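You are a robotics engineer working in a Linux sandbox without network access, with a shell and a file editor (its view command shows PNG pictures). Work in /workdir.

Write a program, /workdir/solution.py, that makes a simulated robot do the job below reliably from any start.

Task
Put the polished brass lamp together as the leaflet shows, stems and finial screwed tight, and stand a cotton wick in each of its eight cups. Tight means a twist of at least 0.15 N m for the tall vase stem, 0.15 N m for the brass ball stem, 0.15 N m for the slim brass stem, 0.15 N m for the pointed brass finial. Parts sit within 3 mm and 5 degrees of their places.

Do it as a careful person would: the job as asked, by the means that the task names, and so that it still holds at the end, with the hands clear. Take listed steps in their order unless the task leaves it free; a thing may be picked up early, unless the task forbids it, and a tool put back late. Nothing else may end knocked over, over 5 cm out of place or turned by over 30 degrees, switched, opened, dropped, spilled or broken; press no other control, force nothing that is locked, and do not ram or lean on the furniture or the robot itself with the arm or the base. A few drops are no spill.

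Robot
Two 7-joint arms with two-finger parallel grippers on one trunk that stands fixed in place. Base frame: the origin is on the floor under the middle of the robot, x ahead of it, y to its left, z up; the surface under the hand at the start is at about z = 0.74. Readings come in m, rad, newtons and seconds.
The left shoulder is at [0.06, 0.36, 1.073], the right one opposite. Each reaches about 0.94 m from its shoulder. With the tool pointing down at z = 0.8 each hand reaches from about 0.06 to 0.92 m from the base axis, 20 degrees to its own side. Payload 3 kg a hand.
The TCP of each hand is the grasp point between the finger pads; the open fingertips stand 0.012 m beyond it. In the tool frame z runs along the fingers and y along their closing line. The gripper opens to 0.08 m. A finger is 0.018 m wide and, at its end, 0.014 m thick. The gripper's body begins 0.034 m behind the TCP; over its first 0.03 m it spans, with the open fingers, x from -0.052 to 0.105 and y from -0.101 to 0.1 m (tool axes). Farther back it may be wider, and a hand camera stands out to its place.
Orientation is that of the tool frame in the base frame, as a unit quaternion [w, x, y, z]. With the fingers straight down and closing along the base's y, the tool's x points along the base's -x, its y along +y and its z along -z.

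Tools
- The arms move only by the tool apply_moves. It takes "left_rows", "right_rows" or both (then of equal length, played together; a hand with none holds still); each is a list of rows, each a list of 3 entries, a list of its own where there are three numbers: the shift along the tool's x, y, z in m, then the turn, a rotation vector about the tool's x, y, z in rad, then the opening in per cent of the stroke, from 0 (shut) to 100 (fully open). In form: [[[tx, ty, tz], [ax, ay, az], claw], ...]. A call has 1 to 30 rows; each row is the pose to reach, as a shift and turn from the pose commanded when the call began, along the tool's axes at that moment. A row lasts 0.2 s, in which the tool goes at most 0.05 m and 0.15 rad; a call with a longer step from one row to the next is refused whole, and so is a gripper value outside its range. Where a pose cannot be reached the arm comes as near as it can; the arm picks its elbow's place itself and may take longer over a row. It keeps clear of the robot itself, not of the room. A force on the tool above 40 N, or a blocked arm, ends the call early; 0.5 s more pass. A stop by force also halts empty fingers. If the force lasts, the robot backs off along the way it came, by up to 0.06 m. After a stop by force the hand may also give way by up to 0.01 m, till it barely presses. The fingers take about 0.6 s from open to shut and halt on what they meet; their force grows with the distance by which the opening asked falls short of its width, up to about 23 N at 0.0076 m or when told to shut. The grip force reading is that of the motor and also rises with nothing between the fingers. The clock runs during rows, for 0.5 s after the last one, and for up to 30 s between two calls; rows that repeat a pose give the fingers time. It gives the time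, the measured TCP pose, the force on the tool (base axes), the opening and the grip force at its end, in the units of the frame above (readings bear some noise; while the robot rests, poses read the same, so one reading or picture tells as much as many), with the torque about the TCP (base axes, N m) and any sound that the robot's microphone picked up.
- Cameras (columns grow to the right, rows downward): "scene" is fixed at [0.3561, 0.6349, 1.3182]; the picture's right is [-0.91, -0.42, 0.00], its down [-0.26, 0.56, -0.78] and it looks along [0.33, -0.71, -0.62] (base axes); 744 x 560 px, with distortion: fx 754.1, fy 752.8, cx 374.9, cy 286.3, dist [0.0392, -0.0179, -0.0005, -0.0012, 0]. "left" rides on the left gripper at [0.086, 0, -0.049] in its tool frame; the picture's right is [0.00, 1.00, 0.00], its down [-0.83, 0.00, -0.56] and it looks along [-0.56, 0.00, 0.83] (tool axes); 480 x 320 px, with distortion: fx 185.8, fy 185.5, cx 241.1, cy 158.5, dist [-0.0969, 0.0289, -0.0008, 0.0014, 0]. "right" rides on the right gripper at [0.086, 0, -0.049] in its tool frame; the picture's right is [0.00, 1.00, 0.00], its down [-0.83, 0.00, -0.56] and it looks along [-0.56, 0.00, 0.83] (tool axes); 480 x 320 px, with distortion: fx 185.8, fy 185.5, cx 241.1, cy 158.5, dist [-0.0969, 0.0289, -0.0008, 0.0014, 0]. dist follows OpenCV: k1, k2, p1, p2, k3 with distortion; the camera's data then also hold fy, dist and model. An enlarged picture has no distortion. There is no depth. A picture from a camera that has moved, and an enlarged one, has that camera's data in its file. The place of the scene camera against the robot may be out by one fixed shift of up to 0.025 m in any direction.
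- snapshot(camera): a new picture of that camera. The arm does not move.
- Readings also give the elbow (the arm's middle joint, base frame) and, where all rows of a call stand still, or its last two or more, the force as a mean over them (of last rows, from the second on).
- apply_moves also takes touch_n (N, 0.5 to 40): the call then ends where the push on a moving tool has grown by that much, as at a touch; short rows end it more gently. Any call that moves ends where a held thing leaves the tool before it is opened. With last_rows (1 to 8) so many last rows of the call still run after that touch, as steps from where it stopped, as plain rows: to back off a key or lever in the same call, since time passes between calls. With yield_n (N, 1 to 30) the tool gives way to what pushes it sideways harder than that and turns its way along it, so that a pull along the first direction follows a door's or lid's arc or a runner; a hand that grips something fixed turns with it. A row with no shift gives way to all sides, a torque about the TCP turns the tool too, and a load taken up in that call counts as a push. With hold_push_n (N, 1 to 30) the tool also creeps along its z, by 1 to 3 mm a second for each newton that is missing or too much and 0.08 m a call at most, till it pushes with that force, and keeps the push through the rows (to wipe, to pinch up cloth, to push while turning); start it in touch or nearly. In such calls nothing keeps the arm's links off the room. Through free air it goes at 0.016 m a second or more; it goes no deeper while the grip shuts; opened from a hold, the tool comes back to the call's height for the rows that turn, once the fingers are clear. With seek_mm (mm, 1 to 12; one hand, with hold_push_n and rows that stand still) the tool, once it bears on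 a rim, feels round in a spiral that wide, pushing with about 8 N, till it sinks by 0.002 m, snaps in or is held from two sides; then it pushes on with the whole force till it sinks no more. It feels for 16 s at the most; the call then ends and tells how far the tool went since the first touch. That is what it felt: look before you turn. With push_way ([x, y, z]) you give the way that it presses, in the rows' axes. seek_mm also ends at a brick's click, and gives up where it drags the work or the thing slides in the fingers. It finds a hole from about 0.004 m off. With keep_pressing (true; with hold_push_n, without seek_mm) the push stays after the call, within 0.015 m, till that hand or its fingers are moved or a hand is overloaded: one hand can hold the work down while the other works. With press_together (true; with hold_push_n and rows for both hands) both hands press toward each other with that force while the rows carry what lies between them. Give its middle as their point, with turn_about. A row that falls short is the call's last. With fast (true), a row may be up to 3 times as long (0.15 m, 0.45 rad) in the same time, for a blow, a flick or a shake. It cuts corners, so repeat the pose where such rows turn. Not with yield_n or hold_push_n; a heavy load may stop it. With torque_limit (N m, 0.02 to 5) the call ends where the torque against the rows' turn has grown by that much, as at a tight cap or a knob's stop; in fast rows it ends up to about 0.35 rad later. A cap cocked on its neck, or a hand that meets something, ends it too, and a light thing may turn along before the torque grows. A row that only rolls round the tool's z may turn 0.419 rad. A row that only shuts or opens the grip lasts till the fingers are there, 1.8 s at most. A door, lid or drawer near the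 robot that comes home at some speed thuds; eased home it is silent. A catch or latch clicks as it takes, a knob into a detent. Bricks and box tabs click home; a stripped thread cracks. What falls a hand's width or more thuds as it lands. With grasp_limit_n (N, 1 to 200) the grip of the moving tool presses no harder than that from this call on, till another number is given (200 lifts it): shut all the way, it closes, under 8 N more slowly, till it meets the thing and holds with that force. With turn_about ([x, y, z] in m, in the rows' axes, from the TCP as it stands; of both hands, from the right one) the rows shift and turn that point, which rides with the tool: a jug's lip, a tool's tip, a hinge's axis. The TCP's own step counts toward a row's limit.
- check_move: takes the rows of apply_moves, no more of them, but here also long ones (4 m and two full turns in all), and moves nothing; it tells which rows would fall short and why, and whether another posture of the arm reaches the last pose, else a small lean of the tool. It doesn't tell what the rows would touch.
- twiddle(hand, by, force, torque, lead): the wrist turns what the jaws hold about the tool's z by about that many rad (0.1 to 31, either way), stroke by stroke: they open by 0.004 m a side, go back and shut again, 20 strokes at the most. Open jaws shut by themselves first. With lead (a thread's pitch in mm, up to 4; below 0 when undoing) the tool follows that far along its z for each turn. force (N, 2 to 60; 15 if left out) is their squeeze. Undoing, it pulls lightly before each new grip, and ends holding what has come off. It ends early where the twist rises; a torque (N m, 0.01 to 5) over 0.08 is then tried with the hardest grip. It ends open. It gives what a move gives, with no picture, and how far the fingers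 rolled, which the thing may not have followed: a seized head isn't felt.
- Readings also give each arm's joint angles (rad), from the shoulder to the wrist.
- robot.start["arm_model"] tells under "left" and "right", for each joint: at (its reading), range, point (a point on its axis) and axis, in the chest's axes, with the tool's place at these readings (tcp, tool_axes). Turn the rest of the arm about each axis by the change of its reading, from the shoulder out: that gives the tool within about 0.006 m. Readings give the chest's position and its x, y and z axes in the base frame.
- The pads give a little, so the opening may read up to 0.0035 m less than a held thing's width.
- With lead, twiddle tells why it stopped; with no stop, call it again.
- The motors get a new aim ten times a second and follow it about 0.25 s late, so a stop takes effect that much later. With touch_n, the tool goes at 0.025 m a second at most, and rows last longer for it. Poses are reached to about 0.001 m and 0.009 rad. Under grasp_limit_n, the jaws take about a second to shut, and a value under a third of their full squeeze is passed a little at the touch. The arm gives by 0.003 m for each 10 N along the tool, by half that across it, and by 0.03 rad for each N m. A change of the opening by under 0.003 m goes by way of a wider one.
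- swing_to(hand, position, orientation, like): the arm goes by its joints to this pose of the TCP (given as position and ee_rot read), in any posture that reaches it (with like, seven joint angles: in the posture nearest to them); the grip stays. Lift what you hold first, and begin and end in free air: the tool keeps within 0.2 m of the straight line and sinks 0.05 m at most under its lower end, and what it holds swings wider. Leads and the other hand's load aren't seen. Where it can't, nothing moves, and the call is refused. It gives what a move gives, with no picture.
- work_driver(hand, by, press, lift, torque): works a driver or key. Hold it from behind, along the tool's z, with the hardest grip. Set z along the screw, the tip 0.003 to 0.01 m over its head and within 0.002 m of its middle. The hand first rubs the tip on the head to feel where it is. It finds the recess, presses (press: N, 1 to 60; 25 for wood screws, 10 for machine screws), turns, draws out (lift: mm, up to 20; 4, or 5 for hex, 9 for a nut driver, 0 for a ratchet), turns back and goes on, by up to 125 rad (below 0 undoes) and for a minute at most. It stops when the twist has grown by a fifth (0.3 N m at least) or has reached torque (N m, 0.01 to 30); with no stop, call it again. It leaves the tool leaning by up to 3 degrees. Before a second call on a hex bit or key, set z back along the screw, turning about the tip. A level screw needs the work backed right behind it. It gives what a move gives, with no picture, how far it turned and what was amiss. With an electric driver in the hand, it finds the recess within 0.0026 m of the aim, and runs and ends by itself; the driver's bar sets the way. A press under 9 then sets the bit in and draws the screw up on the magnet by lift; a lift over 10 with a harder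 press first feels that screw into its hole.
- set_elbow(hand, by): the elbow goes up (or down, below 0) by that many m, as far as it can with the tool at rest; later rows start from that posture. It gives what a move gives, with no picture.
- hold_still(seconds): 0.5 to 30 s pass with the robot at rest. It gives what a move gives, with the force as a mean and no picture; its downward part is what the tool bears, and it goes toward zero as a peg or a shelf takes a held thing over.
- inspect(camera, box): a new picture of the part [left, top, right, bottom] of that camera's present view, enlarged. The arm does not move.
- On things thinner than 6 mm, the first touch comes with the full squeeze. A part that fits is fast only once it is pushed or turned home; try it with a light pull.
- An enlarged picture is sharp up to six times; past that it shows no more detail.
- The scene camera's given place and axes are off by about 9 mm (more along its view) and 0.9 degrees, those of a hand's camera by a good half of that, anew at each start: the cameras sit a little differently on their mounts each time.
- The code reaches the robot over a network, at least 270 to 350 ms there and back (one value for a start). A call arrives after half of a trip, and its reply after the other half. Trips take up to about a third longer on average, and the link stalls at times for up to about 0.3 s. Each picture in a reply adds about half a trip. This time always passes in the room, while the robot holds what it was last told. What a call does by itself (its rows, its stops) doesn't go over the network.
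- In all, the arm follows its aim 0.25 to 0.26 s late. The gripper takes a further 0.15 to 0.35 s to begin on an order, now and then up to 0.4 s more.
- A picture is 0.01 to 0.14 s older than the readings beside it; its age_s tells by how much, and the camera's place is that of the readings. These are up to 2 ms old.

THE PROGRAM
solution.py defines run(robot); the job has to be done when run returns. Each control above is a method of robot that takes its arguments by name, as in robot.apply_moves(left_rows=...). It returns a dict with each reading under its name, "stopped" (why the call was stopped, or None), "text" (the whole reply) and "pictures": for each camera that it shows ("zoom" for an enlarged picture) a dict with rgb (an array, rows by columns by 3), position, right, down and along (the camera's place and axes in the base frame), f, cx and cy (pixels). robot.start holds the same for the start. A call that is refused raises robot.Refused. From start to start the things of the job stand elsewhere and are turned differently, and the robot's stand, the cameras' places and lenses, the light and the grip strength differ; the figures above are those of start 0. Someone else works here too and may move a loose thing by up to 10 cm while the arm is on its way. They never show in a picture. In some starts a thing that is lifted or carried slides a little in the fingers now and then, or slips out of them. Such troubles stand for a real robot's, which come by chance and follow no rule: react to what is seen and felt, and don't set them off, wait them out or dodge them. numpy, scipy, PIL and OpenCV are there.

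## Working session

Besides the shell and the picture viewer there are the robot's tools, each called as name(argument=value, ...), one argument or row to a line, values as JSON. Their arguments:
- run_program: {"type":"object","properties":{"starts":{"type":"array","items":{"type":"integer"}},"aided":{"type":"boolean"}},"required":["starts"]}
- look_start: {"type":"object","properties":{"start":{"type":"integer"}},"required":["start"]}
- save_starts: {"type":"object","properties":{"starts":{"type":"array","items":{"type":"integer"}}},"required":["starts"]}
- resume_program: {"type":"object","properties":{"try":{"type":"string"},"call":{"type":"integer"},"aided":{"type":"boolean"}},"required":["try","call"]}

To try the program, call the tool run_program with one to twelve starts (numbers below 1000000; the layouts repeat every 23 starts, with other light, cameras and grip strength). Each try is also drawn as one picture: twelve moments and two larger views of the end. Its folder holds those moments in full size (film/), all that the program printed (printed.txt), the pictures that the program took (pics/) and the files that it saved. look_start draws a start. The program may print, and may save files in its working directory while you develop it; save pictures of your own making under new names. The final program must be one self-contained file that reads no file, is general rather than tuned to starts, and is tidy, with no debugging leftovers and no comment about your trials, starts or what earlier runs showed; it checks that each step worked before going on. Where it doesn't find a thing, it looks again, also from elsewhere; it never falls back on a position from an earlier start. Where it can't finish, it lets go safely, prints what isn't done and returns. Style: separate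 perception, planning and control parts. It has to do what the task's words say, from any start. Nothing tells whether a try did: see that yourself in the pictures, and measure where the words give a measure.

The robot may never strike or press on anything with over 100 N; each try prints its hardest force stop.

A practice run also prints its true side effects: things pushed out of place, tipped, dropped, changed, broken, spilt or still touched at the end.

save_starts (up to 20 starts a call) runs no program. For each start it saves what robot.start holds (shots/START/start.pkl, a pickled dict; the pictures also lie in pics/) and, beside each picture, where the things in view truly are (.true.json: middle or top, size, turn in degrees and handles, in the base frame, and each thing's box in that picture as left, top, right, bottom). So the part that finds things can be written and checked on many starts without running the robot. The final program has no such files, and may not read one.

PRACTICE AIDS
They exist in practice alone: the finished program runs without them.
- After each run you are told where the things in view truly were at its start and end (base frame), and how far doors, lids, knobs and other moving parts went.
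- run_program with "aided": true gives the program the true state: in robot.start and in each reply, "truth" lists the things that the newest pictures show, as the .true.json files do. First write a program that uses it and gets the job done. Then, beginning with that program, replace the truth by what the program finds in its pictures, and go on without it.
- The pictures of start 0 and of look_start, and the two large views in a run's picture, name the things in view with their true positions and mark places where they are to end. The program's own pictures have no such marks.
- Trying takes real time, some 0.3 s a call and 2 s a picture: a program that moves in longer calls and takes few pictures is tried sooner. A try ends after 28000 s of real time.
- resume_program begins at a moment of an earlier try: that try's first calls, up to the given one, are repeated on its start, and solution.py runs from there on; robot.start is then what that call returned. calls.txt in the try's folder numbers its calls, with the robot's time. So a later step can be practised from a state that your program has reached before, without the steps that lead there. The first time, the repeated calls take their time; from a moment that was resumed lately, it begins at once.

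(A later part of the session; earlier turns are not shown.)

```bash
cd /workdir && cat src/h_arm.py src/i_space.py
```

```text
# --------------------------------------------------------------------------
# Planning
# --------------------------------------------------------------------------

FULL_OPENING = 0.08
MAX_ROWS = 30
FINGERS_DOWN = np.diag([-1.0, 1.0, -1.0])
EYE = np.array([0.086, 0.0, -0.049])


def hand_axes(yaw, pitch=0.0, roll=0.0):
    """Tool axes. At no yaw the camera is on the robot's side. A pitch above 0 lowers the camera, a roll one finger."""
    return turn(UP * yaw) @ turn([roll, 0, 0]) @ turn([0, -pitch, 0]) @ FINGERS_DOWN


def stacked(poses):
    return np.array([pose.at for pose in poses]), np.array([pose.axes for pose in poses])


def ball_box(corner, opposite, radius, slack):
    """Fill a box (mm) with balls. Each row is a centre, a radius and the room that the ball wants round it."""
    spans = []
    for low, high in zip(np.minimum(corner, opposite), np.maximum(corner, opposite)):
        inner = max(high - low - 2 * radius, 0)
        spans.append((low + high) / 2 + np.linspace(-inner / 2, inner / 2, int(np.ceil(inner / radius / 1.2)) + 1))
    return np.array([(*centre, radius, slack) for centre in itertools.product(*spans)]) * MM


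@cache
def finger_balls(opening):
    half = opening / 2 / MM
    boxes = [ball_box((-9, side * half, -10), (9, side * (half + 14), 12), 6, 2) for side in (-1, 1)]
    boxes += [ball_box((-11, side * (half + 2), -38), (11, side * (half + 26), -10), 10, 2) for side in (-1, 1)]
    return np.concatenate(boxes)


def load_balls(part, held):
    """Balls round a part that the hand holds at this pose."""
    radius = min(part.radius, 0.02)
    ring = [(part.radius - radius) * np.array([np.cos(angle), np.sin(angle), 0])
            for angle in np.linspace(0, 2 * np.pi, 1 + int(np.ceil((part.radius - radius) / 0.004)))]
    centres = np.array([point + UP * height for point in ring for height in np.arange(0.008, part.height, 0.02)])
    return np.c_[held.outward(centres), np.full((len(centres), 2), (radius, 0.0))]


GRIPPER_BALLS = np.concatenate([
    ball_box((-22, -101, -56), (22, 101, -34.5), 11, 4),
    ball_box((-31, -103, -122), (31, 103, -45), 31, 4),
    ball_box((-53, -19, -88), (-28, 19, -45), 10, 4),
    ball_box((95, 0, -67), (95, 0, -67), 25, 4),
    ball_box((68, 0, -79), (68, 0, -79), 9, 4),
    ball_box((52, 0, -87), (52, 0, -87), 9, 4),
    ball_box((-42, -98, -168), (42, -40, -112), 28, 5),
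    ball_box((0, 0, -310), (0, 0, -100), 48, 6)])


class Arm:
    """The geometry of one arm: what it reaches, and where its links then lie."""

    UPPER, FORE = 0.3266, 0.3928
    FOREARM = np.array([(share, aside, 0.057, 0.01) for share in (0.0, 0.15, 0.3, 0.45) for aside in (-0.065, 0, 0.065)]
                       + [(share, 0, 0.075, 0.01) for share in (0.6, 0.8, 1.0)])

    def __init__(self, side):
        self.side = side
        self.sign = 1 if side == "left" else -1
        self.shoulder = np.array([0.06, 0.36 * self.sign, 1.073])
        self.rest = Pose(np.array([0.38, 0.44 * self.sign, 1.1]), hand_axes(0))

    def joints(self, at, axes):
        """Where the wrist and the elbow are for these tool poses, with the elbow up, and how far the wrist is bent."""
        along = axes[:, :, 2]
        flange = at - 0.207 * along
        forearm = unit(flange - self.shoulder)
        lateral = unit(np.cross(UP, forearm))
        for _ in range(3):
            hinge = np.cross(forearm, along)
            hinge = unit(hinge * np.sign((hinge * lateral).sum(1, keepdims=True)) + 0.05 * lateral)
            wrist = flange + 0.088 * unit(np.cross(hinge, along))
            span = np.linalg.norm(wrist - self.shoulder, axis=1, keepdims=True)
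            way = (wrist - self.shoulder) / span
            out = np.clip((self.UPPER ** 2 - self.FORE ** 2 + span ** 2) / (2 * span), -self.UPPER, self.UPPER)
            elbow = self.shoulder + out * way + np.sqrt(self.UPPER ** 2 - out ** 2) * unit(UP - way * way[:, 2:])
            forearm = unit(wrist - elbow)
        bend = np.arctan2((np.cross(forearm, along) * hinge).sum(1), (forearm * along).sum(1))
        return wrist, elbow, hinge, bend

    def ease(self, poses):
        """How far within its limits the arm is at these tool poses, as a length. Below 0 is out of reach."""
        at, axes = stacked(poses)
        wrist, _, hinge, bend = self.joints(at, axes)
        span = np.linalg.norm(wrist - self.shoulder, axis=1)
        roll = np.arctan2((axes[:, :, 0] * hinge).sum(1), (axes[:, :, 1] * hinge).sum(1))
        roll = wrap(0.785 * self.sign - roll)
        return np.min([0.703 - span, span - 0.225, 0.1 * (2.7 - abs(roll)), 0.03 * (bend + 0.2),
                       at[:, 1] * self.sign + 0.18], axis=0)

    def link_balls(self, at, axes):
        """Centres of balls along the forearm, for these tool poses."""
        wrist, elbow, hinge, _ = self.joints(at, axes)
        return wrist[:, None] + self.FOREARM[:, :1] * (elbow - wrist)[:, None] + self.FOREARM[:, 1:2] * hinge[:, None]

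    def bearing(self, point):
        return np.arctan2(*(point - self.shoulder)[1::-1])

    def yaw_and_lean(self, pose):
        """Split a tool pose's turn into a yaw within the wrist's range and a lean."""
        level = Pose(pose.at, pose.axes @ FINGERS_DOWN)
        middle = self.bearing(pose.at) - 0.785 * self.sign
        yaw = middle + wrap(level.yaw - middle)
        return yaw, Rotation.from_matrix(turn(-UP * yaw) @ level.axes).as_rotvec()

    def between(self, start, goal, shares):
        """Poses at these shares of the way from one tool pose to another."""
        (yaw0, lean0), (yaw1, lean1) = self.yaw_and_lean(start), self.yaw_and_lean(goal)
        shares = np.reshape(shares, (-1, 1))
        axes = turn(UP * (yaw0 + shares * (yaw1 - yaw0))) @ turn(lean0 + shares * (lean1 - lean0)) @ FINGERS_DOWN
        return [Pose(*pair) for pair in zip(start.at + shares * (goal.at - start.at), axes)]

    def steps(self, start, goal, pace):
        """How many rows a move takes."""
        (yaw0, lean0), (yaw1, lean1) = self.yaw_and_lean(start), self.yaw_and_lean(goal)
        swing, tip = abs(yaw1 - yaw0), np.linalg.norm(lean1 - lean0)
        angle = np.hypot(swing, tip + 0.4 * swing * max(np.linalg.norm(lean0), np.linalg.norm(lean1)))
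        return int(np.ceil(max(np.linalg.norm(goal.at - start.at) / pace, angle / 0.135, 1)))

    def legs(self, start, goal, pace):
        """Rows for a straight move that eases in and out, as lists short enough for one call each."""
        count = self.steps(start, goal, pace)
        if count > MAX_ROWS - 6:
            middle = self.between(start, goal, 0.5)[0]
            return self.legs(start, middle, pace) + self.legs(middle, goal, pace)
        speeds = np.r_[0.5, np.ones(count - 1), 0.45, 0.15]
        return [self.between(start, goal, np.cumsum(speeds) / speeds.sum())]


FAR = 0.13


class NoWay(Trouble):
    """There is no free way to a pose."""


@cache
def envelope(part):
    """Distances from all that a part sweeps when it is spun, by height and radius, a millimetre to a cell."""
    free = np.ones((int((part.height + 2 * FAR) / MM), int((part.radius + FAR) / MM)), np.uint8)
    for solid in part.solids:
        offset = np.hypot(*solid.at[:2])
        outline = np.r_[solid.outline, solid.outline * (-1, 1)] + (offset, solid.at[2] + FAR)
        if offset:
            outline = cv2.convexHull(np.r_[outline, outline + (SPOUT, 0)].astype(np.float32))[:, 0]
        cv2.fillPoly(free, [np.round(outline / MM).astype(np.int32)], 0)
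    return (ndimage.distance_transform_edt(free) - ndimage.distance_transform_edt(1 - free)).astype(np.float32) * MM


def distance_from(things, points):
    """How far each point is from the nearest of these things, up to FAR."""
    nearest = np.full(points.shape[:-1], FAR)
    for thing in things:
        table = envelope(thing.part)
        near = ((points - thing.middle) ** 2).sum(-1) < (np.hypot(thing.part.radius, thing.part.height / 2) + FAR) ** 2
        if near.any():
            local = thing.pose.inward(points[near])
            rows = np.clip((local[:, 2] + FAR) / MM + 0.5, 0, len(table) - 1).astype(int)
            columns = np.minimum(np.hypot(local[:, 0], local[:, 1]) / MM + 0.5, table.shape[1] - 1).astype(int)
            nearest[near] = np.minimum(nearest[near], table[rows, columns])
    return nearest


class Clutter:
    """All that stands on the table and is no part of the lamp: leaflets, and a map of heights for the rest."""

    TALLEST = 0.29

    def __init__(self, heights=None, rough=None, boards=()):
        self.heights = np.full(area_grid(CELL, 0).shape[:2], self.TALLEST) if heights is None else heights
        self.boards = boards
        self.open_table = ndimage.distance_transform_edt(self.heights == 0 if rough is None else ~rough) * CELL
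        levels = np.arange(0, self.heights.max() + FAR, CELL)
        free = (levels > self.heights[..., None]) | (self.heights[..., None] == 0)
        self.field = ((ndimage.distance_transform_edt(free) - 0.5) * CELL).astype(np.float32)

    @classmethod
    def mapped(cls, points, brightness, things):
        """Make the map from points on edges, and from the table's brightness, which gives away flat things."""
        grid = area_grid(CELL, TABLE_Z)
        keep, bright = points[:, 2] > TABLE_Z + 4 * MM, brightness > 0.25
        for thing in things:
            keep &= ((apart(points, thing.pose.at) > thing.part.radius + 0.017)
                     | (points[:, 2] > TABLE_Z + thing.part.height + 0.022))
            if thing.part is not WICK:
                bright &= apart(grid, thing.pose.at) > thing.part.radius + 0.01
        boards = find_boards(points[keep])
        for board in boards:
            keep &= ~board.holds(points)
        points = points[keep]
        points = points[cKDTree(points).query_ball_point(points, 0.012, return_length=True) >= 18]
        heights = np.zeros(grid.shape[:2])
        cells = np.minimum(np.round((points[:, :2] - AREA[0]) / CELL), np.array(heights.shape) - 1).astype(int)
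        np.maximum.at(heights, tuple(cells.T), points[:, 2] - TABLE_Z)
        rough = (heights > 0) | ndimage.binary_opening(bright, np.ones((7, 7)))
        rough = ndimage.binary_fill_holes(ndimage.binary_closing(rough, iterations=3) | rough)
        for board in boards:
            rough |= board.distance(grid) < CELL / 2
        heights = ndimage.grey_closing(heights, size=(3, 3))
        return cls(heights * (heights > 0.016), rough, boards)

    def distance(self, points):
        cells = (points - (*AREA[0], TABLE_Z)) / CELL
        inside = np.clip(cells, 0, np.array(self.field.shape) - 1)
        within = ndimage.map_coordinates(self.field, inside.reshape(-1, 3).T, order=1).reshape(points.shape[:-1])
        return np.min([within + np.linalg.norm(cells - inside, axis=-1) * CELL]
                      + [board.distance(points) for board in self.boards], axis=0)

    def bare_within(self, points):
        """How far from these points the table is bare."""
        cells = (points[..., :2] - AREA[0]) / CELL
        return ndimage.map_coordinates(self.open_table, cells.reshape(-1, 2).T, order=1).reshape(points.shape[:-1])


@dataclass
class Space:
    """What a hand has to keep clear of.

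    Snug things are those that the fingers work on: they may come close. The give is how much of its usual room the
    hand may do without beside the clutter.
    """

    clutter: Clutter
    things: list
    snug: tuple = ()
    give: float = 0.0

    def distance(self, points):
        return np.minimum(self.clutter.distance(points) + self.give, distance_from(self.things, points))

    def room(self, arm, poses, opening, load=None):
        """The room to spare round the arm at each of these tool poses. Below 0 won't do."""
        at, axes = stacked(poses)
        fingers = finger_balls(round(opening, 3))
        balls = np.concatenate([GRIPPER_BALLS, fingers] + ([] if load is None else [load]))
        centres = np.concatenate([arm.link_balls(at, axes), at[:, None] + balls[:, :3] @ axes.swapaxes(1, 2)], axis=1)
        radii, slack = np.concatenate([arm.FOREARM[:, 2:], balls[:, 3:]]).T
        room = (self.distance(centres) - radii - slack).min(1)
        body = len(arm.FOREARM) + len(GRIPPER_BALLS)
        above = centres[..., 2] - TABLE_Z - radii - slack
        near = np.minimum((distance_from(self.snug, centres[:, :body]) - radii[:body] - 0.5 * MM).min(1),
                          above[:, body:body + len(fingers)].min(1) + MM)
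        return np.min([room, above[:, :body].min(1), np.where(near < 0, near, FAR)], axis=0)

    def sees(self, eye, thing):
        """How far the line of sight to a thing stays from all else."""
        line = np.linspace(thing.middle + unit(eye - thing.middle) * 0.015, eye, 60)
        others = [other for other in self.things if other is not thing]
        return float(replace(self, things=others).distance(line).min())

    def route(self, arm, start, goal, opening, load=None):
        """Tool poses that lead from one pose to another, short and with room to spare."""
        least = min(0.0, *self.room(arm, [start, goal], opening, load) - 3 * MM)
        tightest = min(0.0, *arm.ease([start, goal])) - 5 * MM
        nodes = [start, goal, arm.rest] + [end.shifted(UP * lift) for end in (start, goal) for lift in (0.06, 0.14, 0.26)]
        for pose in (start, goal, arm.between(start, goal, 0.5)[0]):
            inward = unit(on_table(arm.rest.at) - on_table(pose.at))
            nodes += [Pose(on_table(pose.at) + inward * pull + UP * (height - TABLE_Z), pose.axes)
                      for pull in (0.08, 0.22) for height in (max(start.at[2], goal.at[2]), 1.06, 1.18)]
        usable = (arm.ease(nodes) >= tightest) & (self.room(arm, nodes, opening, load) >= least)
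        nodes = list(itertools.compress(nodes, usable))
        at, axes = stacked(nodes)
        costs = (np.linalg.norm(at[:, None] - at, axis=-1) + 0.03 * np.linalg.norm(axes[:, None] - axes, axis=(2, 3))
                 + 0.04)
        checked = set()
        while True:
            total, before = dijkstra(costs, indices=0, return_predecessors=True)
            if total[1] == np.inf:
                raise NoWay(f"the {arm.side} arm finds no free way")
            path = [1]
            while path[0]:
                path.insert(0, before[path[0]])
            legs = [leg for leg in itertools.pairwise(path) if leg not in checked]
            if not legs:
                return [nodes[i] for i in path[1:]]
            for one, other in legs:
                checked.add((one, other))
                poses = arm.between(nodes[one], nodes[other],
                                    np.linspace(0, 1, arm.steps(nodes[one], nodes[other], 0.015) + 1))
                room = self.room(arm, poses, opening, load) if arm.ease(poses).min() >= tightest else np.array([-1.0])
                straight_up = apart(at[one], at[other]) < MM and np.allclose(axes[one], axes[other])
                costs[one, other] += (np.inf if room.min() < least else
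                                      0.0 if straight_up else 20 * max(0.025 - room.min(), 0))
```

```bash
cd /workdir && cat src/j_plan.py
```

```text
ARMS = {side: Arm(side) for side in SIDES}
YAWS = np.radians(np.arange(0, 360, 10))
HOVER = 0.11
NEAREST = 0.42


@dataclass
class Lamp:
    """The parts that are together so far, from the foot up, the wick in each filled cup, and which parts are tight."""

    parts: list
    wicks: dict = field(default_factory=dict)
    tight: set = field(default_factory=set)

    @property
    def things(self):
        return self.parts + list(self.wicks.values())

    @property
    def seat(self):
        """Where the next part is to rest."""
        return self.parts[-1].pose.outward(UP * self.parts[-1].part.seat)

    @property
    def stem(self):
        """The part whose stud stands out at the top."""
        return next(thing for thing in self.parts[::-1] if thing.part is FOOT or thing.part.lead)

    @property
    def tip(self):
        return self.stem.ends[1]

    @property
    def turns_left(self):
        """How many turns the top part is from its seat."""
        below, top = self.parts[-2:]
        return (top.pose.at[2] - below.pose.at[2] - below.part.seat) / (top.part.lead * MM)

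    @property
    def dishes(self):
        return [thing for thing in self.parts if thing.part.cups]

    @property
    def empty_cups(self):
        """The cups that are due a wick, each as a dish and a number. The upper ones wait for the finial."""
        dishes = self.dishes if self.parts[-1].part is FINIAL else self.dishes[:1]
        return [(dish, cup) for dish in dishes for cup in range(len(dish.part.cups)) if (dish, cup) not in self.wicks]

    def place(self, thing, pose):
        """Take over where one of the parts was seen. The whole lamp shifts with it, and wicks turn with their dish."""
        shift = (pose.at - thing.pose.at) * (1, 1, 0)
        if thing.part.cups:
            slip = wrap(pose.yaw - thing.pose.yaw, 2 * np.pi / len(thing.part.cups))
            thing.pose = upright(*thing.pose.at, thing.pose.yaw + slip)
        for other in self.parts:
            other.pose = other.pose.shifted(shift)
        for (dish, cup), wick in self.wicks.items():
            wick.pose = Pose(dish.floor_of(cup))

    def grown(self, count):
        """The lamp as it will be with so many parts."""
        lamp = Lamp(list(self.parts), dict(self.wicks))
        for part in BRASS_PARTS[len(lamp.parts):count]:
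            lamp.parts.append(Thing(part, Pose(lamp.seat)))
        return lamp


@dataclass
class Spot:
    """A place where a part is taken or left: what is round it, and how the hand may work there.

    The yaws are turns about the part's own axis. Shunned are tool poses that have gone wrong before.
    """

    pose: Pose
    space: Space
    shunned: list
    lift: float = HOVER
    yaws: np.ndarray = field(default_factory=lambda: YAWS)
    most_pitch: float = np.pi
    most_lean: float = 0.0
    twiddled: bool = False


@dataclass
class Hold:
    """A way to have a part between the fingers: its pose in the tool's frame before they shut, and after."""

    before: Pose
    after: Pose
    width: float
    pitch: float
    cost: float

    @property
    def gap(self):
        """The opening with which the fingers pass down beside the part."""
        return min(self.width + 0.014, FULL_OPENING)

    @property
    def thin(self):
        return self.width < 0.01


@dataclass
class Grasp:
    """A way to take a part: by which arm, with which hold, at which tool pose, and from how far above it."""

    arm: Arm
    hold: Hold
    pose: Pose
    lift: float
    cost: float


def hold_on(height, pad, pitch, roll=0.0):
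    """A part's pose in the tool's frame, when the point at this height of its axis is at this place on the pads."""
    axes = hand_axes(0, pitch, roll)
    return Pose(UP * height - axes @ pad, axes).inverse()


@cache
def usual_holds(part):
    """Holds from above on a part that stands. The fingertips are as low at any pitch."""
    holds = []
    for pitch in (0.0, 0.2, -0.2, 0.4, -0.4, 0.55, -0.6, 0.7, -0.75, 0.85, -0.9):
        rise = max(0.012 * (np.cos(pitch) - 1) + 0.009 * abs(np.sin(pitch)), 0)
        pose = hold_on(part.grip_height + rise, np.zeros(3), pitch)
        holds.append(Hold(pose, pose, part.grip_width, pitch, 1.2 * abs(pitch)))
    return holds


@cache
def tip_holds():
    """Holds on a wick's thin end, for cramped places. The wick straightens up between rolled fingers as they shut."""
    pad = UP * 7 * MM
    holds = [Hold(hold_on(0.028, pad, pitch, roll), hold_on(0.028, pad, pitch), 6 * MM, pitch,
                  1.0 + 0.4 * abs(pitch) + 0.4 * abs(roll))
             for pitch in (0.0, 0.15, -0.15, 0.3, -0.3, -0.5, -0.75, -1.0) for roll in (0.0, 0.3, -0.3, 0.5, -0.5)]
    return sorted(holds, key=lambda hold: hold.cost)


@cache
def side_holds(part):
    """Holds across a part that lies, from which the hand can stand it up."""
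    holds = []
    for height, extra in [(part.balance + 3 * MM, 0.0)] + [(0.026, 0.5)] * (part is WICK):
        width = part.width_between(height - 7 * MM, height + 7 * MM)
        for pitch, side, depth in itertools.product((0.8, 0.95, 1.1, 1.25, 1.4, 1.57), (1, -1), (4 * MM, 8 * MM)):
            pose = hold_on(height, UP * depth, side * pitch)
            holds.append(Hold(pose, pose, width, side * pitch, extra + 30 * depth))
    return sorted(holds, key=lambda hold: hold.cost)


def stance(arm, spot, held, gap):
    """The best tool pose at which a part that is held so is on this spot, and its cost, which may be endless."""
    poses = [spot.pose @ Pose(np.zeros(3), axes) @ held.inverse() for axes in turn(np.outer(spot.yaws, UP))]
    lifts = np.linspace(0, spot.lift, 2 + int(spot.lift / 0.035))
    spare = np.min([arm.ease([pose.shifted(UP * lift) for pose in poses]) for lift in lifts[[0, -1]]], axis=0)
    for lift in lifts:
        left = np.flatnonzero(spare > 0)
        if len(left):
            spare[left] = np.minimum(spare[left], spot.space.room(arm, [poses[i].shifted(UP * lift) for i in left], gap))
    if spot.twiddled:
        spare = ndimage.minimum_filter1d(spare, 11, mode="wrap")
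    turned = np.array([wrap(Pose(pose.at, pose.axes @ FINGERS_DOWN).yaw - arm.bearing(pose.at)) for pose in poses])
    tightness = 40 * np.maximum(0.02 - spare, 0) + 150 * np.maximum(2 * spot.space.give - spare, 0)
    costs = np.where(spare > 0, tightness + 0.08 * abs(turned), np.inf)
    at, axes = stacked(poses)
    for other, pose in spot.shunned:
        if other is arm:
            alike = np.linalg.norm(at - pose.at, axis=1) / 0.03 + np.linalg.norm(axes - pose.axes, axis=(1, 2)) / 0.8
            costs += np.maximum(1 - alike, 0)
    return costs.min() + 0.3 * apart(spot.pose.at, arm.shoulder), poses[costs.argmin()]


def footing(arm, part, spot, held, gap):
    """Like a stance, but where the hand can't get low enough, the part may be left leaning to rock upright.

    Gives the cost, the tool pose and the hold that an upright part in its place would have.
    """
    for lean in np.arange(0, spot.most_lean + 1e-6, 0.09):
        axes = turn([0, lean * np.sign(held.axes[0, 2]), 0]) @ held.axes
        meant = Pose(held.at - axes[:, 2] * part.base_radius * np.sin(lean), axes)
        cost, pose = stance(arm, spot, meant, gap)
        if cost < np.inf:
            return cost + 4 * lean, pose, meant
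    return np.inf, None, None


def find_grasp(part, source, target=None, holds=None):
    """The best way to take a part from one spot so that the same grip sets it on another, or None."""
    best = None
    for hold, arm in itertools.product(holds or usual_holds(part), ARMS.values()):
        if (best and best.cost < hold.cost + 0.4) or (target and abs(hold.pitch) > target.most_pitch):
            continue
        cost, pose = stance(arm, source, hold.before, hold.gap)
        cost += hold.cost
        if target and cost < (best.cost if best else np.inf):
            cost += footing(arm, part, target, hold.after, hold.gap)[0]
        if cost < (best.cost if best else np.inf):
            best = Grasp(arm, hold, pose, source.lift, cost)
    return best


@dataclass
class Bench:
    """All that is known of the table, and the choices that follow from it.

    The extent is where the parts stood at first. Taken are places that seemed free and were not.
    """

    clutter: Clutter
    loose: list = field(default_factory=list)
    lamp: Lamp = field(default_factory=lambda: Lamp([]))
    extent: np.ndarray = None
    shunned: list = field(default_factory=list)
    taken: list = field(default_factory=list)

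    @property
    def things(self):
        return self.loose + self.lamp.things

    @property
    def missing(self):
        """The parts of which it is not known where they are."""
        parts = list(ALL_PARTS)
        for thing in self.things:
            parts.remove(thing.part)
        return parts

    def forget(self, thing):
        self.loose = [other for other in self.loose if other is not thing]
        self.lamp.wicks = {cup: wick for cup, wick in self.lamp.wicks.items() if wick is not thing}

    def place(self, thing, pose):
        """Take over where a thing was seen."""
        if thing in self.lamp.parts:
            self.lamp.place(thing, pose)
        else:
            thing.pose = pose

    def space(self, without=(), snug=()):
        return Space(self.clutter, [thing for thing in self.things if thing not in (*without, *snug)], tuple(snug))

    def hiding(self, thing):
        """The models that may hide a thing from a hand's camera."""
        return [other.model for other in self.things
                if other is not thing and apart(other.middle, thing.middle) < other.part.radius + 0.07
                and other.ends[:, 2].max() > thing.pose.at[2] + 3 * MM]

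    def spot_of(self, thing):
        """The spot where a thing is. A dish is taken with the camera between two cups, what lies with level fingers."""
        under = [dish for dish in self.things
                 if any(np.linalg.norm(dish.floor_of(cup) - thing.pose.at) < 0.02 for cup in range(len(dish.part.cups)))]
        spot = Spot(thing.pose, self.space(snug=[thing, *under]), self.shunned, 0.06 if under else HOVER)
        if thing.fallen:
            spot.yaws = np.arctan2(thing.pose.axes[2, 1], thing.pose.axes[2, 0]) + np.array([0, np.pi])
        elif thing.part.cups:
            sector = 2 * np.pi / len(thing.part.cups)
            spot.yaws = YAWS[abs(wrap(YAWS, sector)) < sector / 2 - 0.43]
        return spot

    def spot_for(self, thing, base):
        """The spot on the table where a thing would stand at this base."""
        part = thing.part
        return Spot(Pose(base), self.space([thing], [Thing(part, Pose(base))]), self.shunned,
                    0.05 if part is FOOT else HOVER,
                    most_lean=0.72 * np.arctan2(part.base_radius, part.balance) if part.balance else 0.0)

    def seat_for(self, thing):
        """The spot on the lamp's top for its next part. A cup of the upper dish goes over one of the lower."""
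        seat, part = self.lamp.seat, thing.part
        space = self.space([thing], [self.lamp.parts[-1], self.lamp.stem, Thing(part, Pose(seat))])
        yaws = self.lamp.dishes[0].pose.yaw + np.arange(15) * 2 * np.pi / 15 if part is DISH3 else YAWS
        return Spot(Pose(seat), space, self.shunned, self.lamp.tip[2] - seat[2] + 0.04, yaws, 0.0,
                    twiddled=bool(part.lead))

    def screwing_grasp(self, arm):
        """The way for an arm to turn the lamp's top part. Its cost may be endless."""
        top, hold = self.lamp.parts[-1], usual_holds(self.lamp.parts[-1].part)[0]
        spot = Spot(top.pose, self.space(snug=self.lamp.parts[-3:]), self.shunned, 0.05, twiddled=True)
        cost, pose = stance(arm, spot, hold.before, hold.gap)
        return Grasp(arm, hold, pose, spot.lift, cost)

    def cup_for(self, thing, dish, cup):
        """The spot for a wick in one of a dish's cups."""
        pose = Pose(dish.floor_of(cup))
        return Spot(pose, self.space([thing], [dish, Thing(WICK, pose)]), self.shunned, 0.05, most_pitch=0.8)

    def ahead(self, part, lamp):
        """The bench as it will be when this part's turn comes, if the lamp is built where this one stands."""
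        count = len(BRASS_PARTS) if part is WICK else BRASS_PARTS.index(part)
        gone = BRASS_PARTS[:BRASS_PARTS.index(SLIM) if part is WICK else count]
        return replace(self, loose=[thing for thing in self.loose if thing.part not in gone], lamp=lamp.grown(count))

    def handy(self, thing, lamp, base=None):
        """Tell whether one easy grip will bring a thing to the lamp, from where it is or from this base."""
        later = self.ahead(thing.part, lamp)
        source = later.spot_of(thing) if base is None else later.spot_for(thing, base)
        if source.pose.tilt > 0.3 or apart(source.pose.at, lamp.seat) < FOOT.radius + thing.part.radius + 0.012:
            return False
        grasp = find_grasp(thing.part, source)
        if grasp is None or grasp.cost > (1.3 if base is None else 0.9):
            return False
        targets = ([later.cup_for(thing, later.lamp.dishes[1], cup) for cup in range(len(DISH3.cups))]
                   if thing.part is WICK else [later.seat_for(thing)])
        return sum(find_grasp(thing.part, source, target) is not None for target in targets) > len(targets) / 2

    def bare_places(self, radius):
        """Places among the lamp's parts where the table is bare of clutter within this radius."""
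        places = area_grid(0.01, TABLE_Z).reshape(-1, 3)
        hull = Delaunay(np.r_[self.extent, np.minimum(self.extent, (NEAREST, np.inf))])
        places = places[hull.find_simplex(places[:, :2]) >= 0]
        for place in self.taken:
            places = places[apart(places, place) > radius + 0.06]
        return places[self.clutter.bare_within(places) > radius + 0.012]

    def choose_site(self):
        """Where to build the lamp: within both arms' reach, clear of the clutter and near to where the foot is."""
        foot = self.lamp.parts[0].pose.at
        places = np.r_[[foot], self.bare_places(FOOT.radius)]
        reach = np.max([apart(places, arm.shoulder) for arm in ARMS.values()], axis=0)
        headroom = np.min([self.clutter.distance(places + UP * height) for height in (0.13, 0.2, 0.28)], axis=0)
        excess = np.maximum([reach - 0.695, abs(places[:, 1]) - 0.09, 0.5 - places[:, 0], 0.125 - headroom], 0).sum(0)
        cost = 8 * apart(places, foot) + 80 * excess
        cost[1:] += 1.5
        for thing in self.loose:
            in_the_way = apart(places, thing.pose.at) < FOOT.radius + thing.part.radius + 0.014
            shaded = np.full(len(places), thing.part not in BRASS_PARTS[:6])
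            for arm in ARMS.values():
                wrist = thing.pose.at + 0.09 * unit(on_table(arm.shoulder) - thing.pose.at)
                if apart(thing.pose.at, arm.shoulder) < 0.78:
                    shaded &= np.minimum(apart(places, thing.pose.at), apart(places, wrist) - 0.04) < 0.14
            cost += np.maximum(in_the_way * (3 if thing.part.cups else 1.2), shaded)
        return places[cost.argmin()]

    def parking_places(self, thing, site, arms=tuple(ARMS.values())):
        """Free places to stand a thing on, off the lamp's site and within these arms' reach, the nearest first."""
        places = self.bare_places(thing.part.radius + 0.01)
        for other in self.loose + self.lamp.parts[:1]:
            if other is not thing:
                radius = other.part.height / 2 if other.fallen else other.part.radius
                places = places[apart(places, other.middle) > thing.part.radius + radius + 0.03]
        reach = np.min([apart(places, arm.shoulder) for arm in arms], axis=0)
        cost = apart(places, thing.pose.at) + 4 * np.maximum(reach - 0.68, 0)
        if thing.part is not FOOT:
            cost += 4 * np.maximum(0.22 - apart(places, site), 0)
        chosen = []
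        for place in places[np.argsort(cost)]:
            if len(chosen) < 30 and all(apart(place, other) > 0.04 for other in chosen):
                chosen.append(place)
        return chosen

    def ways_to_lift(self, thing, give=0.0):
        """The spot where a thing is, and those of its holds with which it can be taken there, the easiest first."""
        source = self.spot_of(thing)
        source.space.give = give
        holds = side_holds(thing.part) if thing.fallen else usual_holds(thing.part)
        grasp = find_grasp(thing.part, source, holds=holds)
        if thing.part is WICK and not thing.fallen and (grasp is None or grasp.cost > 1.8):
            holds, source.yaws = holds + tip_holds(), np.radians(np.arange(0, 360, 5))
        elif grasp and not thing.fallen:
            return source, holds
        grasps = sorted(filter(None, (find_grasp(thing.part, source, holds=[hold]) for hold in holds)),
                        key=lambda grasp: grasp.cost)
        return source, [grasp.hold for grasp in grasps if thing.fallen or grasp.cost < grasps[0].cost + 0.4]

    def plan_shift(self, thing, site, suits, give=0.0):
        """A grasp and a spot that bring a thing to a place that suits, or None."""
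        source, holds = self.ways_to_lift(thing, give)
        for place in self.parking_places(thing, site) if holds else ():
            target = self.spot_for(thing, place)
            grasp = find_grasp(thing.part, source, target, holds)
            if grasp and suits(place):
                return grasp, target
        return None

    def blockers(self, thing):
        """The fewest of a thing's nearest neighbours that have to go so that it can be taken."""
        near = sorted((other for other in self.loose if other is not thing and apart(other.middle, thing.middle) < 0.2),
                      key=lambda other: apart(other.middle, thing.middle) - other.part.radius)
        for gone in [[other] for other in near[:3]] + [near[:2], near[:4]]:
            if gone and replace(self, loose=[other for other in self.loose if other not in gone]).ways_to_lift(thing)[1]:
                return gone
        return []

    def vantages(self, thing, count):
        """Pairs of an arm and a tool pose from which a thing shows well, each from another side."""
        space, options = self.space(), []
        for arm, offset in itertools.product(ARMS.values(), ((-0.03, 0.13), (0.06, 0.16), (-0.14, 0.13), (-0.17, 0.06))):
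            poses = [Pose(thing.middle - axes @ (offset[0], 0, offset[1]), axes) for axes in map(hand_axes, YAWS[::3])]
            for pose, ease, room in zip(poses, arm.ease(poses), space.room(arm, poses, FULL_OPENING)):
                if ease > 0.01 and room > 0.015:
                    eye = pose.outward(EYE)
                    cost = 30 * max(0.012 - space.sees(eye, thing), 0) + np.linalg.norm(eye - thing.middle)
                    options.append((cost + 0.1 * apart(pose.at, arm.shoulder), eye, arm, pose))
        chosen = []
        for _, eye, arm, pose in sorted(options, key=lambda option: option[0]):
            if len(chosen) < count and all(np.linalg.norm(eye - other.outward(EYE)) > 0.12 for _, other in chosen):
                chosen.append((arm, pose))
        return chosen


def posts(arm, yaw=0.0, offset=0.0):
    """Tool poses from which one hand looks over its half of the table."""
    poses = []
    for row, x in enumerate((0.42, 0.55, 0.68, 0.79)):
        for y in (0.12, 0.3, 0.48)[::-1 if row % 2 == 0 else 1]:
            poses.append(Pose(np.array([x + offset, arm.sign * (y - offset), 1.08]), hand_axes(yaw * arm.sign)))
    return [pose for pose, ease in zip(poses, arm.ease(poses)) if ease > 0]


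def all_posts(yaw=0.0, offset=0.0):
    return [(arm, pose) for arm in ARMS.values() for pose in posts(arm, yaw, offset)]


def calibration_posts(arm):
    """Tool poses above all clutter that differ much in their turn, so that a camera's mount shows."""
    tour = ((0.5, 0.25, 0.0, 0.4), (0.62, 0.2, -1.3, 0.0), (0.62, 0.12, -1.3, 0.35), (0.58, 0.06, 0.0, 0.0),
            (0.62, 0.0, 1.2, 0.0), (0.62, 0.1, 0.3, -0.35))
    return [Pose(np.array([x, arm.sign * y, 1.08]), hand_axes(arm.sign * yaw, pitch)) for x, y, yaw, pitch in tour]
```

```bash
cd /workdir && cat src/m_hand.py src/p_scout.py
```

```text
# --------------------------------------------------------------------------
# Control
# --------------------------------------------------------------------------

class Stopped(Trouble):
    """A move ended early, for a reason that was not asked for."""


class Shifted(Trouble):
    """A thing was found off its place, so that the plan for it no longer holds."""


class Lost(Trouble):
    """It is no longer known where a thing is."""

    def __init__(self, thing, reason):
        super().__init__(f"the {thing.part.name} {reason}")
        self.thing = thing


class Missed(Lost):
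    """The fingers did not get hold of a thing."""


class Hopeless(Trouble):
    """There is no use in trying again."""


class Hand:
    """One arm with its gripper and camera.

    Rows count from the commanded pose, which no reading gives, so the hand keeps an estimate of it: its aim.
    Its load is the thing that it holds, its task the pose at which it is to work, and its entry the pose above that.
    """

    def __init__(self, robot, side, readings):
        self.robot, self.side, self.readings = robot, side, readings
        self.arm = ARMS[side]
        self.camera = Camera()
        self.aim = self.pose
        self.doubt = MM
        self.opening = min(self.width, FULL_OPENING)
        self.load = self.hold = self.task = self.entry = None
        self.lens = robot.snapshot(camera=side)["pictures"][side]
        self.lens_place = self.pose.inverse() @ View(self.lens, self.camera).stated

    def reading(self, name):
        return self.readings[f"{self.side}_{name}"]

    @property
    def pose(self):
        w, x, y, z = self.reading("ee_rot")
        return Pose(np.array(self.reading("position"), float), Rotation.from_quat([x, y, z, w]).as_matrix())

    @property
    def width(self):
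        return self.reading("grip_width")

    @property
    def held(self):
        """The load's pose in the tool's frame."""
        return self.hold.after

    def read(self, reply):
        self.readings.update({name: value for name, value in reply.items() if name != "pictures"})
        return reply

    def take_up(self, thing, hold, held):
        self.load, self.hold = thing, replace(hold, after=held)
        thing.pose = self.pose @ held

    def follow_load(self, stopped):
        """Keep the load's pose in step with the hand, as long as it is still there."""
        thing = self.load
        thing.pose = self.pose @ self.held
        if "left the tool" in stopped or (self.width < MM and not self.hold.thin):
            self.load, thing.pose = None, upright(*on_table(thing.middle), thing.pose.yaw)
            self.take_aim()
            raise Lost(thing, "has slipped out of the fingers")

    def settle_aim(self, travel, scatter):
        """Draw the aim toward the measured pose, the more so the farther the hand has gone unchecked."""
        self.doubt = np.hypot(self.doubt, 0.1 * MM + 0.004 * travel)
        error = self.pose.at - self.aim.at
        twist = Rotation.from_matrix(self.pose.axes @ self.aim.axes.T).as_rotvec()
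        if np.linalg.norm(error) > 5 * MM or np.linalg.norm(twist) > 0.03:
            return self.take_aim()
        gain = self.doubt ** 2 / (self.doubt ** 2 + scatter ** 2)
        self.aim = Pose(self.aim.at + gain * error, turn(0.2 * twist) @ self.aim.axes)
        self.doubt *= np.sqrt(1 - gain)

    def take_aim(self):
        self.aim, self.doubt = self.pose, MM

    def play(self, poses, **options):
        """Run one call through these poses, a row to each."""
        rows = []
        for pose in poses:
            step = self.aim.inverse() @ pose
            rows.append([step.at.tolist(), Rotation.from_matrix(step.axes).as_rotvec().tolist(),
                         float(np.clip(100 * self.opening / FULL_OPENING, 0, 100))])
        start = self.aim
        reply = self.read(self.robot.apply_moves(**{f"{self.side}_rows": rows}, **options))
        way = poses[-1].at - start.at
        travel = np.linalg.norm(way)
        if reply["stopped"] and "as much as was asked" not in reply["stopped"]:
            self.take_aim()
        elif reply["stopped"]:
            self.aim = start.shifted(unit(way) * ((self.pose.at - start.at) @ unit(way)))
        else:
            self.aim = poses[-1]
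            self.settle_aim(travel, 0.6 * MM if travel < 0.1 else 1.5 * MM)
        if self.load:
            self.follow_load(reply["stopped"] or "")
        return reply["stopped"]

    def move(self, *goals, pace=0.04):
        """Go through these poses in free air, easing in and out of each leg, and come to rest."""
        legs = []
        for start, goal in zip((self.aim, *goals), goals):
            legs += self.arm.legs(start, goal, pace)
        legs[-1] += [goals[-1]] * 2
        while legs:
            poses = legs.pop(0)
            while legs and len(poses) + len(legs[0]) <= MAX_ROWS:
                poses = poses + legs.pop(0)
            stopped = self.play(poses)
            if stopped:
                raise Stopped(stopped)
        if np.linalg.norm(self.pose.at - goals[-1].at) > 0.012:
            raise Stopped("the hand fell short")

    def travel(self, goal, space, pace=0.04):
        """Go to this pose by a free way, and put the elbow up if it has strayed."""
        load = load_balls(self.load.part, self.held) if self.load else None
        self.move(*space.route(self.arm, self.aim, goal, max(self.opening, self.width), load), pace=pace)
        elbow = self.arm.joints(*stacked([self.pose]))[1][0]
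        if np.linalg.norm(elbow - self.reading("elbow")) > 0.08:
            self.read(self.robot.set_elbow(hand=self.side, by=float(elbow[2] - self.reading("elbow")[2])))

    def enter(self, task, offset, space, pace=0.04):
        """Go to the pose from which the hand is to go down to a task."""
        self.task = task
        self.travel(task.shifted(offset), space, pace)
        self.entry = self.aim

    def withdraw(self, pace=0.015):
        """Rise straight to the height from which the hand went down."""
        if self.entry and self.entry.at[2] > self.aim.at[2] + 2 * MM:
            self.move(self.aim.shifted(UP * (self.entry.at[2] - self.aim.at[2])), pace=pace)
        self.task = self.entry = None

    def feel(self, goal, force, step=4 * MM):
        """Go slowly to this pose. Tells whether the hand met something on the way."""
        count = int(np.clip(np.ceil(np.linalg.norm(goal.at - self.aim.at) / step), 1, MAX_ROWS))
        stopped = self.play(self.arm.between(self.aim, goal, np.arange(1, count + 1) / count), touch_n=force)
        if stopped and "as much as was asked" not in stopped:
            raise Stopped(stopped)
        return bool(stopped)

    def grip(self, opening, **options):
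        self.opening = opening
        self.play([self.aim], **options)
        self.doubt = MM

    def twiddle(self, **options):
        """Turn what is between the fingers. Gives how far they rolled, and whether the twist rose as asked."""
        reply = self.read(self.robot.twiddle(hand=self.side, **options))
        self.opening = self.width
        self.take_aim()
        return abs(reply.get("fingers rolled", 0.0)), "torque asked" in (reply["stopped"] or "")

    def fingers(self):
        return Fingers(self.pose, self.width + 2 * MM, self.camera.margin)

    def tool_in(self, view):
        """Where the tool was when this picture was taken."""
        return view.stated @ self.lens_place.inverse()

    def view_of(self, picture):
        view = View(picture, self.camera, [self.fingers()])
        if self.load:
            self.load.pose = self.tool_in(view) @ self.held
        return view

    def look(self):
        """Take the whole picture."""
        view = self.view_of(self.robot.snapshot(camera=self.side)["pictures"][self.side])
        view.blockers += [Cover(view, [self.load])] if self.load else []
        return view

    def preview(self, pose=None):
        """The view that the camera would have with the hand at this pose."""
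        pose = pose or self.pose
        view = View(self.lens, self.camera, [replace(self.fingers(), tool=pose)])
        view.stated = pose @ self.lens_place
        return view

    def zoom(self, points, margin):
        """Take an enlarged picture of these points, with a margin in metres round them."""
        view = self.preview()
        points = np.reshape(points, (-1, 3))
        pixels = view.project(points)
        pad = margin * view.scale(points.mean(0))
        low, high = pixels.min(0) - pad, pixels.max(0) + pad
        half = view.size / 2 * np.clip(((high - low) / view.size).max(), 1 / 6.5, 1)
        middle = np.clip((low + high) / 2, half, view.size - half)
        box = [int(round(edge)) for edge in (*(middle - half), *(middle + half))]
        return self.view_of(self.robot.inspect(camera=self.side, box=box)["pictures"]["zoom"])

    def zoom_on(self, things, margin):
        corners = [thing.pose.outward(solid.rings(8).reshape(-1, 3)) for thing in things for solid in thing.part.solids]
        return self.zoom(np.concatenate(corners), margin)



class Scout:
    """Takes the hands' cameras round the table and keeps the bench up to date. One hand rests while the other works."""

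    def __init__(self, hands, bench):
        self.hands, self.bench = hands, bench

    def rest(self, hand):
        if np.linalg.norm(hand.aim.at - hand.arm.rest.at) > 0.01:
            hand.travel(hand.arm.rest, self.bench.space([hand.load]))

    def call(self, arm):
        """Send the other hand to its rest, and give this arm's hand."""
        for hand in self.hands.values():
            if hand.arm is not arm:
                self.rest(hand)
        return self.hands[arm.side]

    def open_stops(self, stops):
        """Those pairs of an arm and a tool pose at which there is room for the hand and its load."""
        def free(arm, pose):
            hand = self.hands[arm.side]
            load = load_balls(hand.load.part, hand.held) if hand.load else None
            return self.bench.space([hand.load]).room(arm, [pose], FULL_OPENING, load)[0] > 0.01

        return [(arm, pose) for arm, pose in stops if arm.ease([pose])[0] > 0 and free(arm, pose)]

    def go_to(self, arm, pose):
        """Bring a camera to a tool pose. Gives the hand, or None if there is no way."""
        hand = self.call(arm)
        hand.opening = hand.opening if hand.load else FULL_OPENING
        try:
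            hand.travel(pose, self.bench.space([hand.load]))
        except NoWay:
            return None
        return hand

    def visit(self, stops):
        """Go to each of these pairs of an arm and a tool pose that can be got to, and yield the hand there."""
        return filter(None, itertools.starmap(self.go_to, self.open_stops(stops)))

    def sweep(self, stops):
        return [hand.look() for hand in self.visit(stops)]

    def calibrate_from_afar(self, things):
        """Learn the cameras' mounts from enlarged pictures of the largest parts."""
        marks = sorted((thing for thing in things if thing.part not in (COLLAR, RING)),
                       key=lambda thing: -thing.part.radius)
        sightings = []
        for hand in self.visit([(arm, pose) for arm in list(ARMS.values())[::-1] for pose in calibration_posts(arm)]):
            view = hand.preview()
            seen = [mark for mark in marks if clearest([view], mark.pose.at, 1, 30)
                    and np.linalg.norm(mark.pose.at - view.pose.at) < 0.56]
            sightings += [(hand.zoom_on([mark], 0.02), mark) for mark in seen[:2]]
        calibrate(sightings)

    def examine(self, guesses, stops):
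        """Take an enlarged picture of each spot from the post that shows it best, and test what it may be."""
        space, stops = self.bench.space(), self.open_stops(stops)
        previews = [self.hands[arm.side].preview(pose) for arm, pose in stops]
        rounds = {}
        for things in guesses if stops else ():
            costs = [np.linalg.norm(view.pose.at - things[0].middle)
                     + 30 * max(0.012 - space.sees(view.pose.at, things[0]), 0)
                     + (not clearest([view], things[0].pose.at, 1)) for view in previews]
            rounds.setdefault(int(np.argmin(costs)), []).append(things)
        results = []
        for number in sorted(rounds):
            hand = self.go_to(*stops[number])
            for things in rounds[number] if hand else ():
                view = hand.zoom_on(things, 0.02)
                results.append([recognise(thing, view, self.bench.hiding(thing)) for thing in things])
        return results

    def examine_wicks(self, spots, stops, fallen):
        """Add those of the missing wicks to the bench that are at these spots."""
        count = self.bench.missing.count(WICK)
        guesses = [[Thing(WICK, pose) for pose in postures(WICK, spot, fallen)] for spot in spots]
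        known = [thing for thing in self.bench.things if thing.part is WICK]
        self.bench.loose += surest_wicks(self.examine(guesses, stops), known)[:count]

    def search(self, stops, fallen, views=None):
        """Look from these posts for the missing parts, on the table where no known thing stands."""
        bench, views = self.bench, views or self.sweep(stops)
        for view in views:
            view.blockers += [*bench.clutter.boards, Cover(view, bench.things)]

        def allowed(spot):
            return not covered(spot, bench.things) and all(board.distance(spot) > 0 for board in bench.clutter.boards)

        kinds = [part for part in BRASS_PARTS if part in bench.missing]
        guesses = [[thing for score, thing in options[:20 if fallen else 3] if score > options[0][0] - 0.2]
                   for options in guess_brass(views, kinds, fallen) if allowed(options[0][1].pose.at)]
        bench.loose += [thing for _, thing in share_out(self.examine(guesses, stops), 0.45)]
        count = bench.missing.count(WICK)
        spots = wick_spots(views, allowed, 0.15 if fallen else 0.4) if count else []
        for batch in (spots[:count], spots[count:count + 6]):
            if WICK in bench.missing:
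                self.examine_wicks(batch, stops, fallen)

    def search_dishes(self):
        """Look for missing wicks in the dishes, which they may have fallen into."""
        for dish in [thing for thing in self.bench.things if thing.part.cups]:
            for stop in self.bench.vantages(dish, 3):
                for hand in self.visit([stop] * (WICK in self.bench.missing)):
                    others = [thing for thing in self.bench.things if thing.part is WICK]
                    self.examine_wicks(pale_spots(dish, hand.zoom_on([dish], 0.01), others), [stop], True)

    def search_on(self, place, fallen):
        """Look for the missing parts from the posts near a place, and then from others till all are found."""
        near = sorted(self.open_stops(all_posts()), key=lambda stop: apart(stop[1].at, place))[:8]
        self.search(sorted(near, key=lambda stop: stop[0].side), fallen)
        for yaw, offset in ((-0.7, 0.05), (0.7, -0.03)):
            if self.bench.missing:
                self.search(all_posts(yaw, offset), fallen)
            if WICK in self.bench.missing and yaw < 0:
                self.search_dishes()

    def survey(self):
        """Calibrate the cameras, map the clutter and find all parts."""
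        bench, stops = self.bench, all_posts()
        for hand in self.hands.values():
            hand.move(Pose(on_table(hand.aim.at) + UP * (hand.arm.rest.at[2] - TABLE_Z), hand.aim.axes))
        views = self.sweep(stops)
        for hand in self.hands.values():
            hand.camera.learn_grey([view for view in views if view.camera is hand.camera])
        self.calibrate_from_afar([thing for _, thing in share_out(guess_brass(views, BRASS_PARTS), 0.5)])
        points, brightness = stereo_points(views), bright_table(views)
        bench.clutter = Clutter.mapped(points[points[:, 2] > TABLE_Z + 0.115], brightness, [])
        self.search(stops, False, views)
        for yaw, offset in ((-0.7, 0.05), (0.7, -0.03)):
            if bench.missing:
                self.search(all_posts(yaw, offset), False)
        if FOOT in bench.missing:
            raise Trouble("the lamp foot was not found")
        bench.clutter = Clutter.mapped(points, brightness, bench.loose)
        bench.extent = np.array([thing.pose.at[:2] for thing in bench.loose])
        bench.lamp.parts = [thing for thing in bench.loose if thing.part is FOOT]
        bench.forget(bench.lamp.parts[0])

    def confirm(self, thing):
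        """Look at a thing from up to two sides. Tells whether it is about where it was thought to be, and notes where."""
        for hand in self.visit(self.bench.vantages(thing, 2)):
            pose, support = locate(thing, hand.zoom_on([thing], 0.025), 0.02, self.bench.hiding(thing))
            note("confirm", thing, pose, support)
            if support > 0.55:
                self.bench.place(thing, pose)
                return True
        return False

    def find_lamp(self):
        """Find the lamp anew, from high above. It is the largest brass thing that is not known to be something else."""
        bench, foot = self.bench, self.bench.lamp.parts[0]
        views = self.sweep([(arm, pose.shifted(UP * 0.07)) for arm, pose in all_posts()])
        for view in views:
            view.blockers += [*bench.clutter.boards, Cover(view, bench.loose)]
        for spot, _ in sorted(brass_spots(views), key=lambda found: -found[1])[:3]:
            nearest = sorted(views, key=lambda view: apart(view.pose.at, spot))[:5]
            bench.place(foot, best_match(FOOT, [Pose(spot)], nearest, 0.03)[1])
            if self.confirm(foot) or self.confirm(bench.lamp.stem):
                return
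        raise Hopeless("the lamp was not found again")

    def find_again(self, thing):
        """Find a thing that is not where it was. What is thought to be on the lamp stays so unless it turns up elsewhere."""
        bench, lamp = self.bench, self.bench.lamp
        if thing in lamp.parts:
            self.find_lamp()
        if thing is lamp.parts[0] or self.confirm(thing) or thing in lamp.parts[:-1]:
            return
        before = Lamp(list(lamp.parts), dict(lamp.wicks))
        lamp.parts = [other for other in lamp.parts if other is not thing]
        bench.forget(thing)
        count = bench.missing.count(thing.part)
        self.search_on(thing.pose.at, True)
        if bench.missing.count(thing.part) == count:
            lamp.parts, lamp.wicks = before.parts, before.wicks
```

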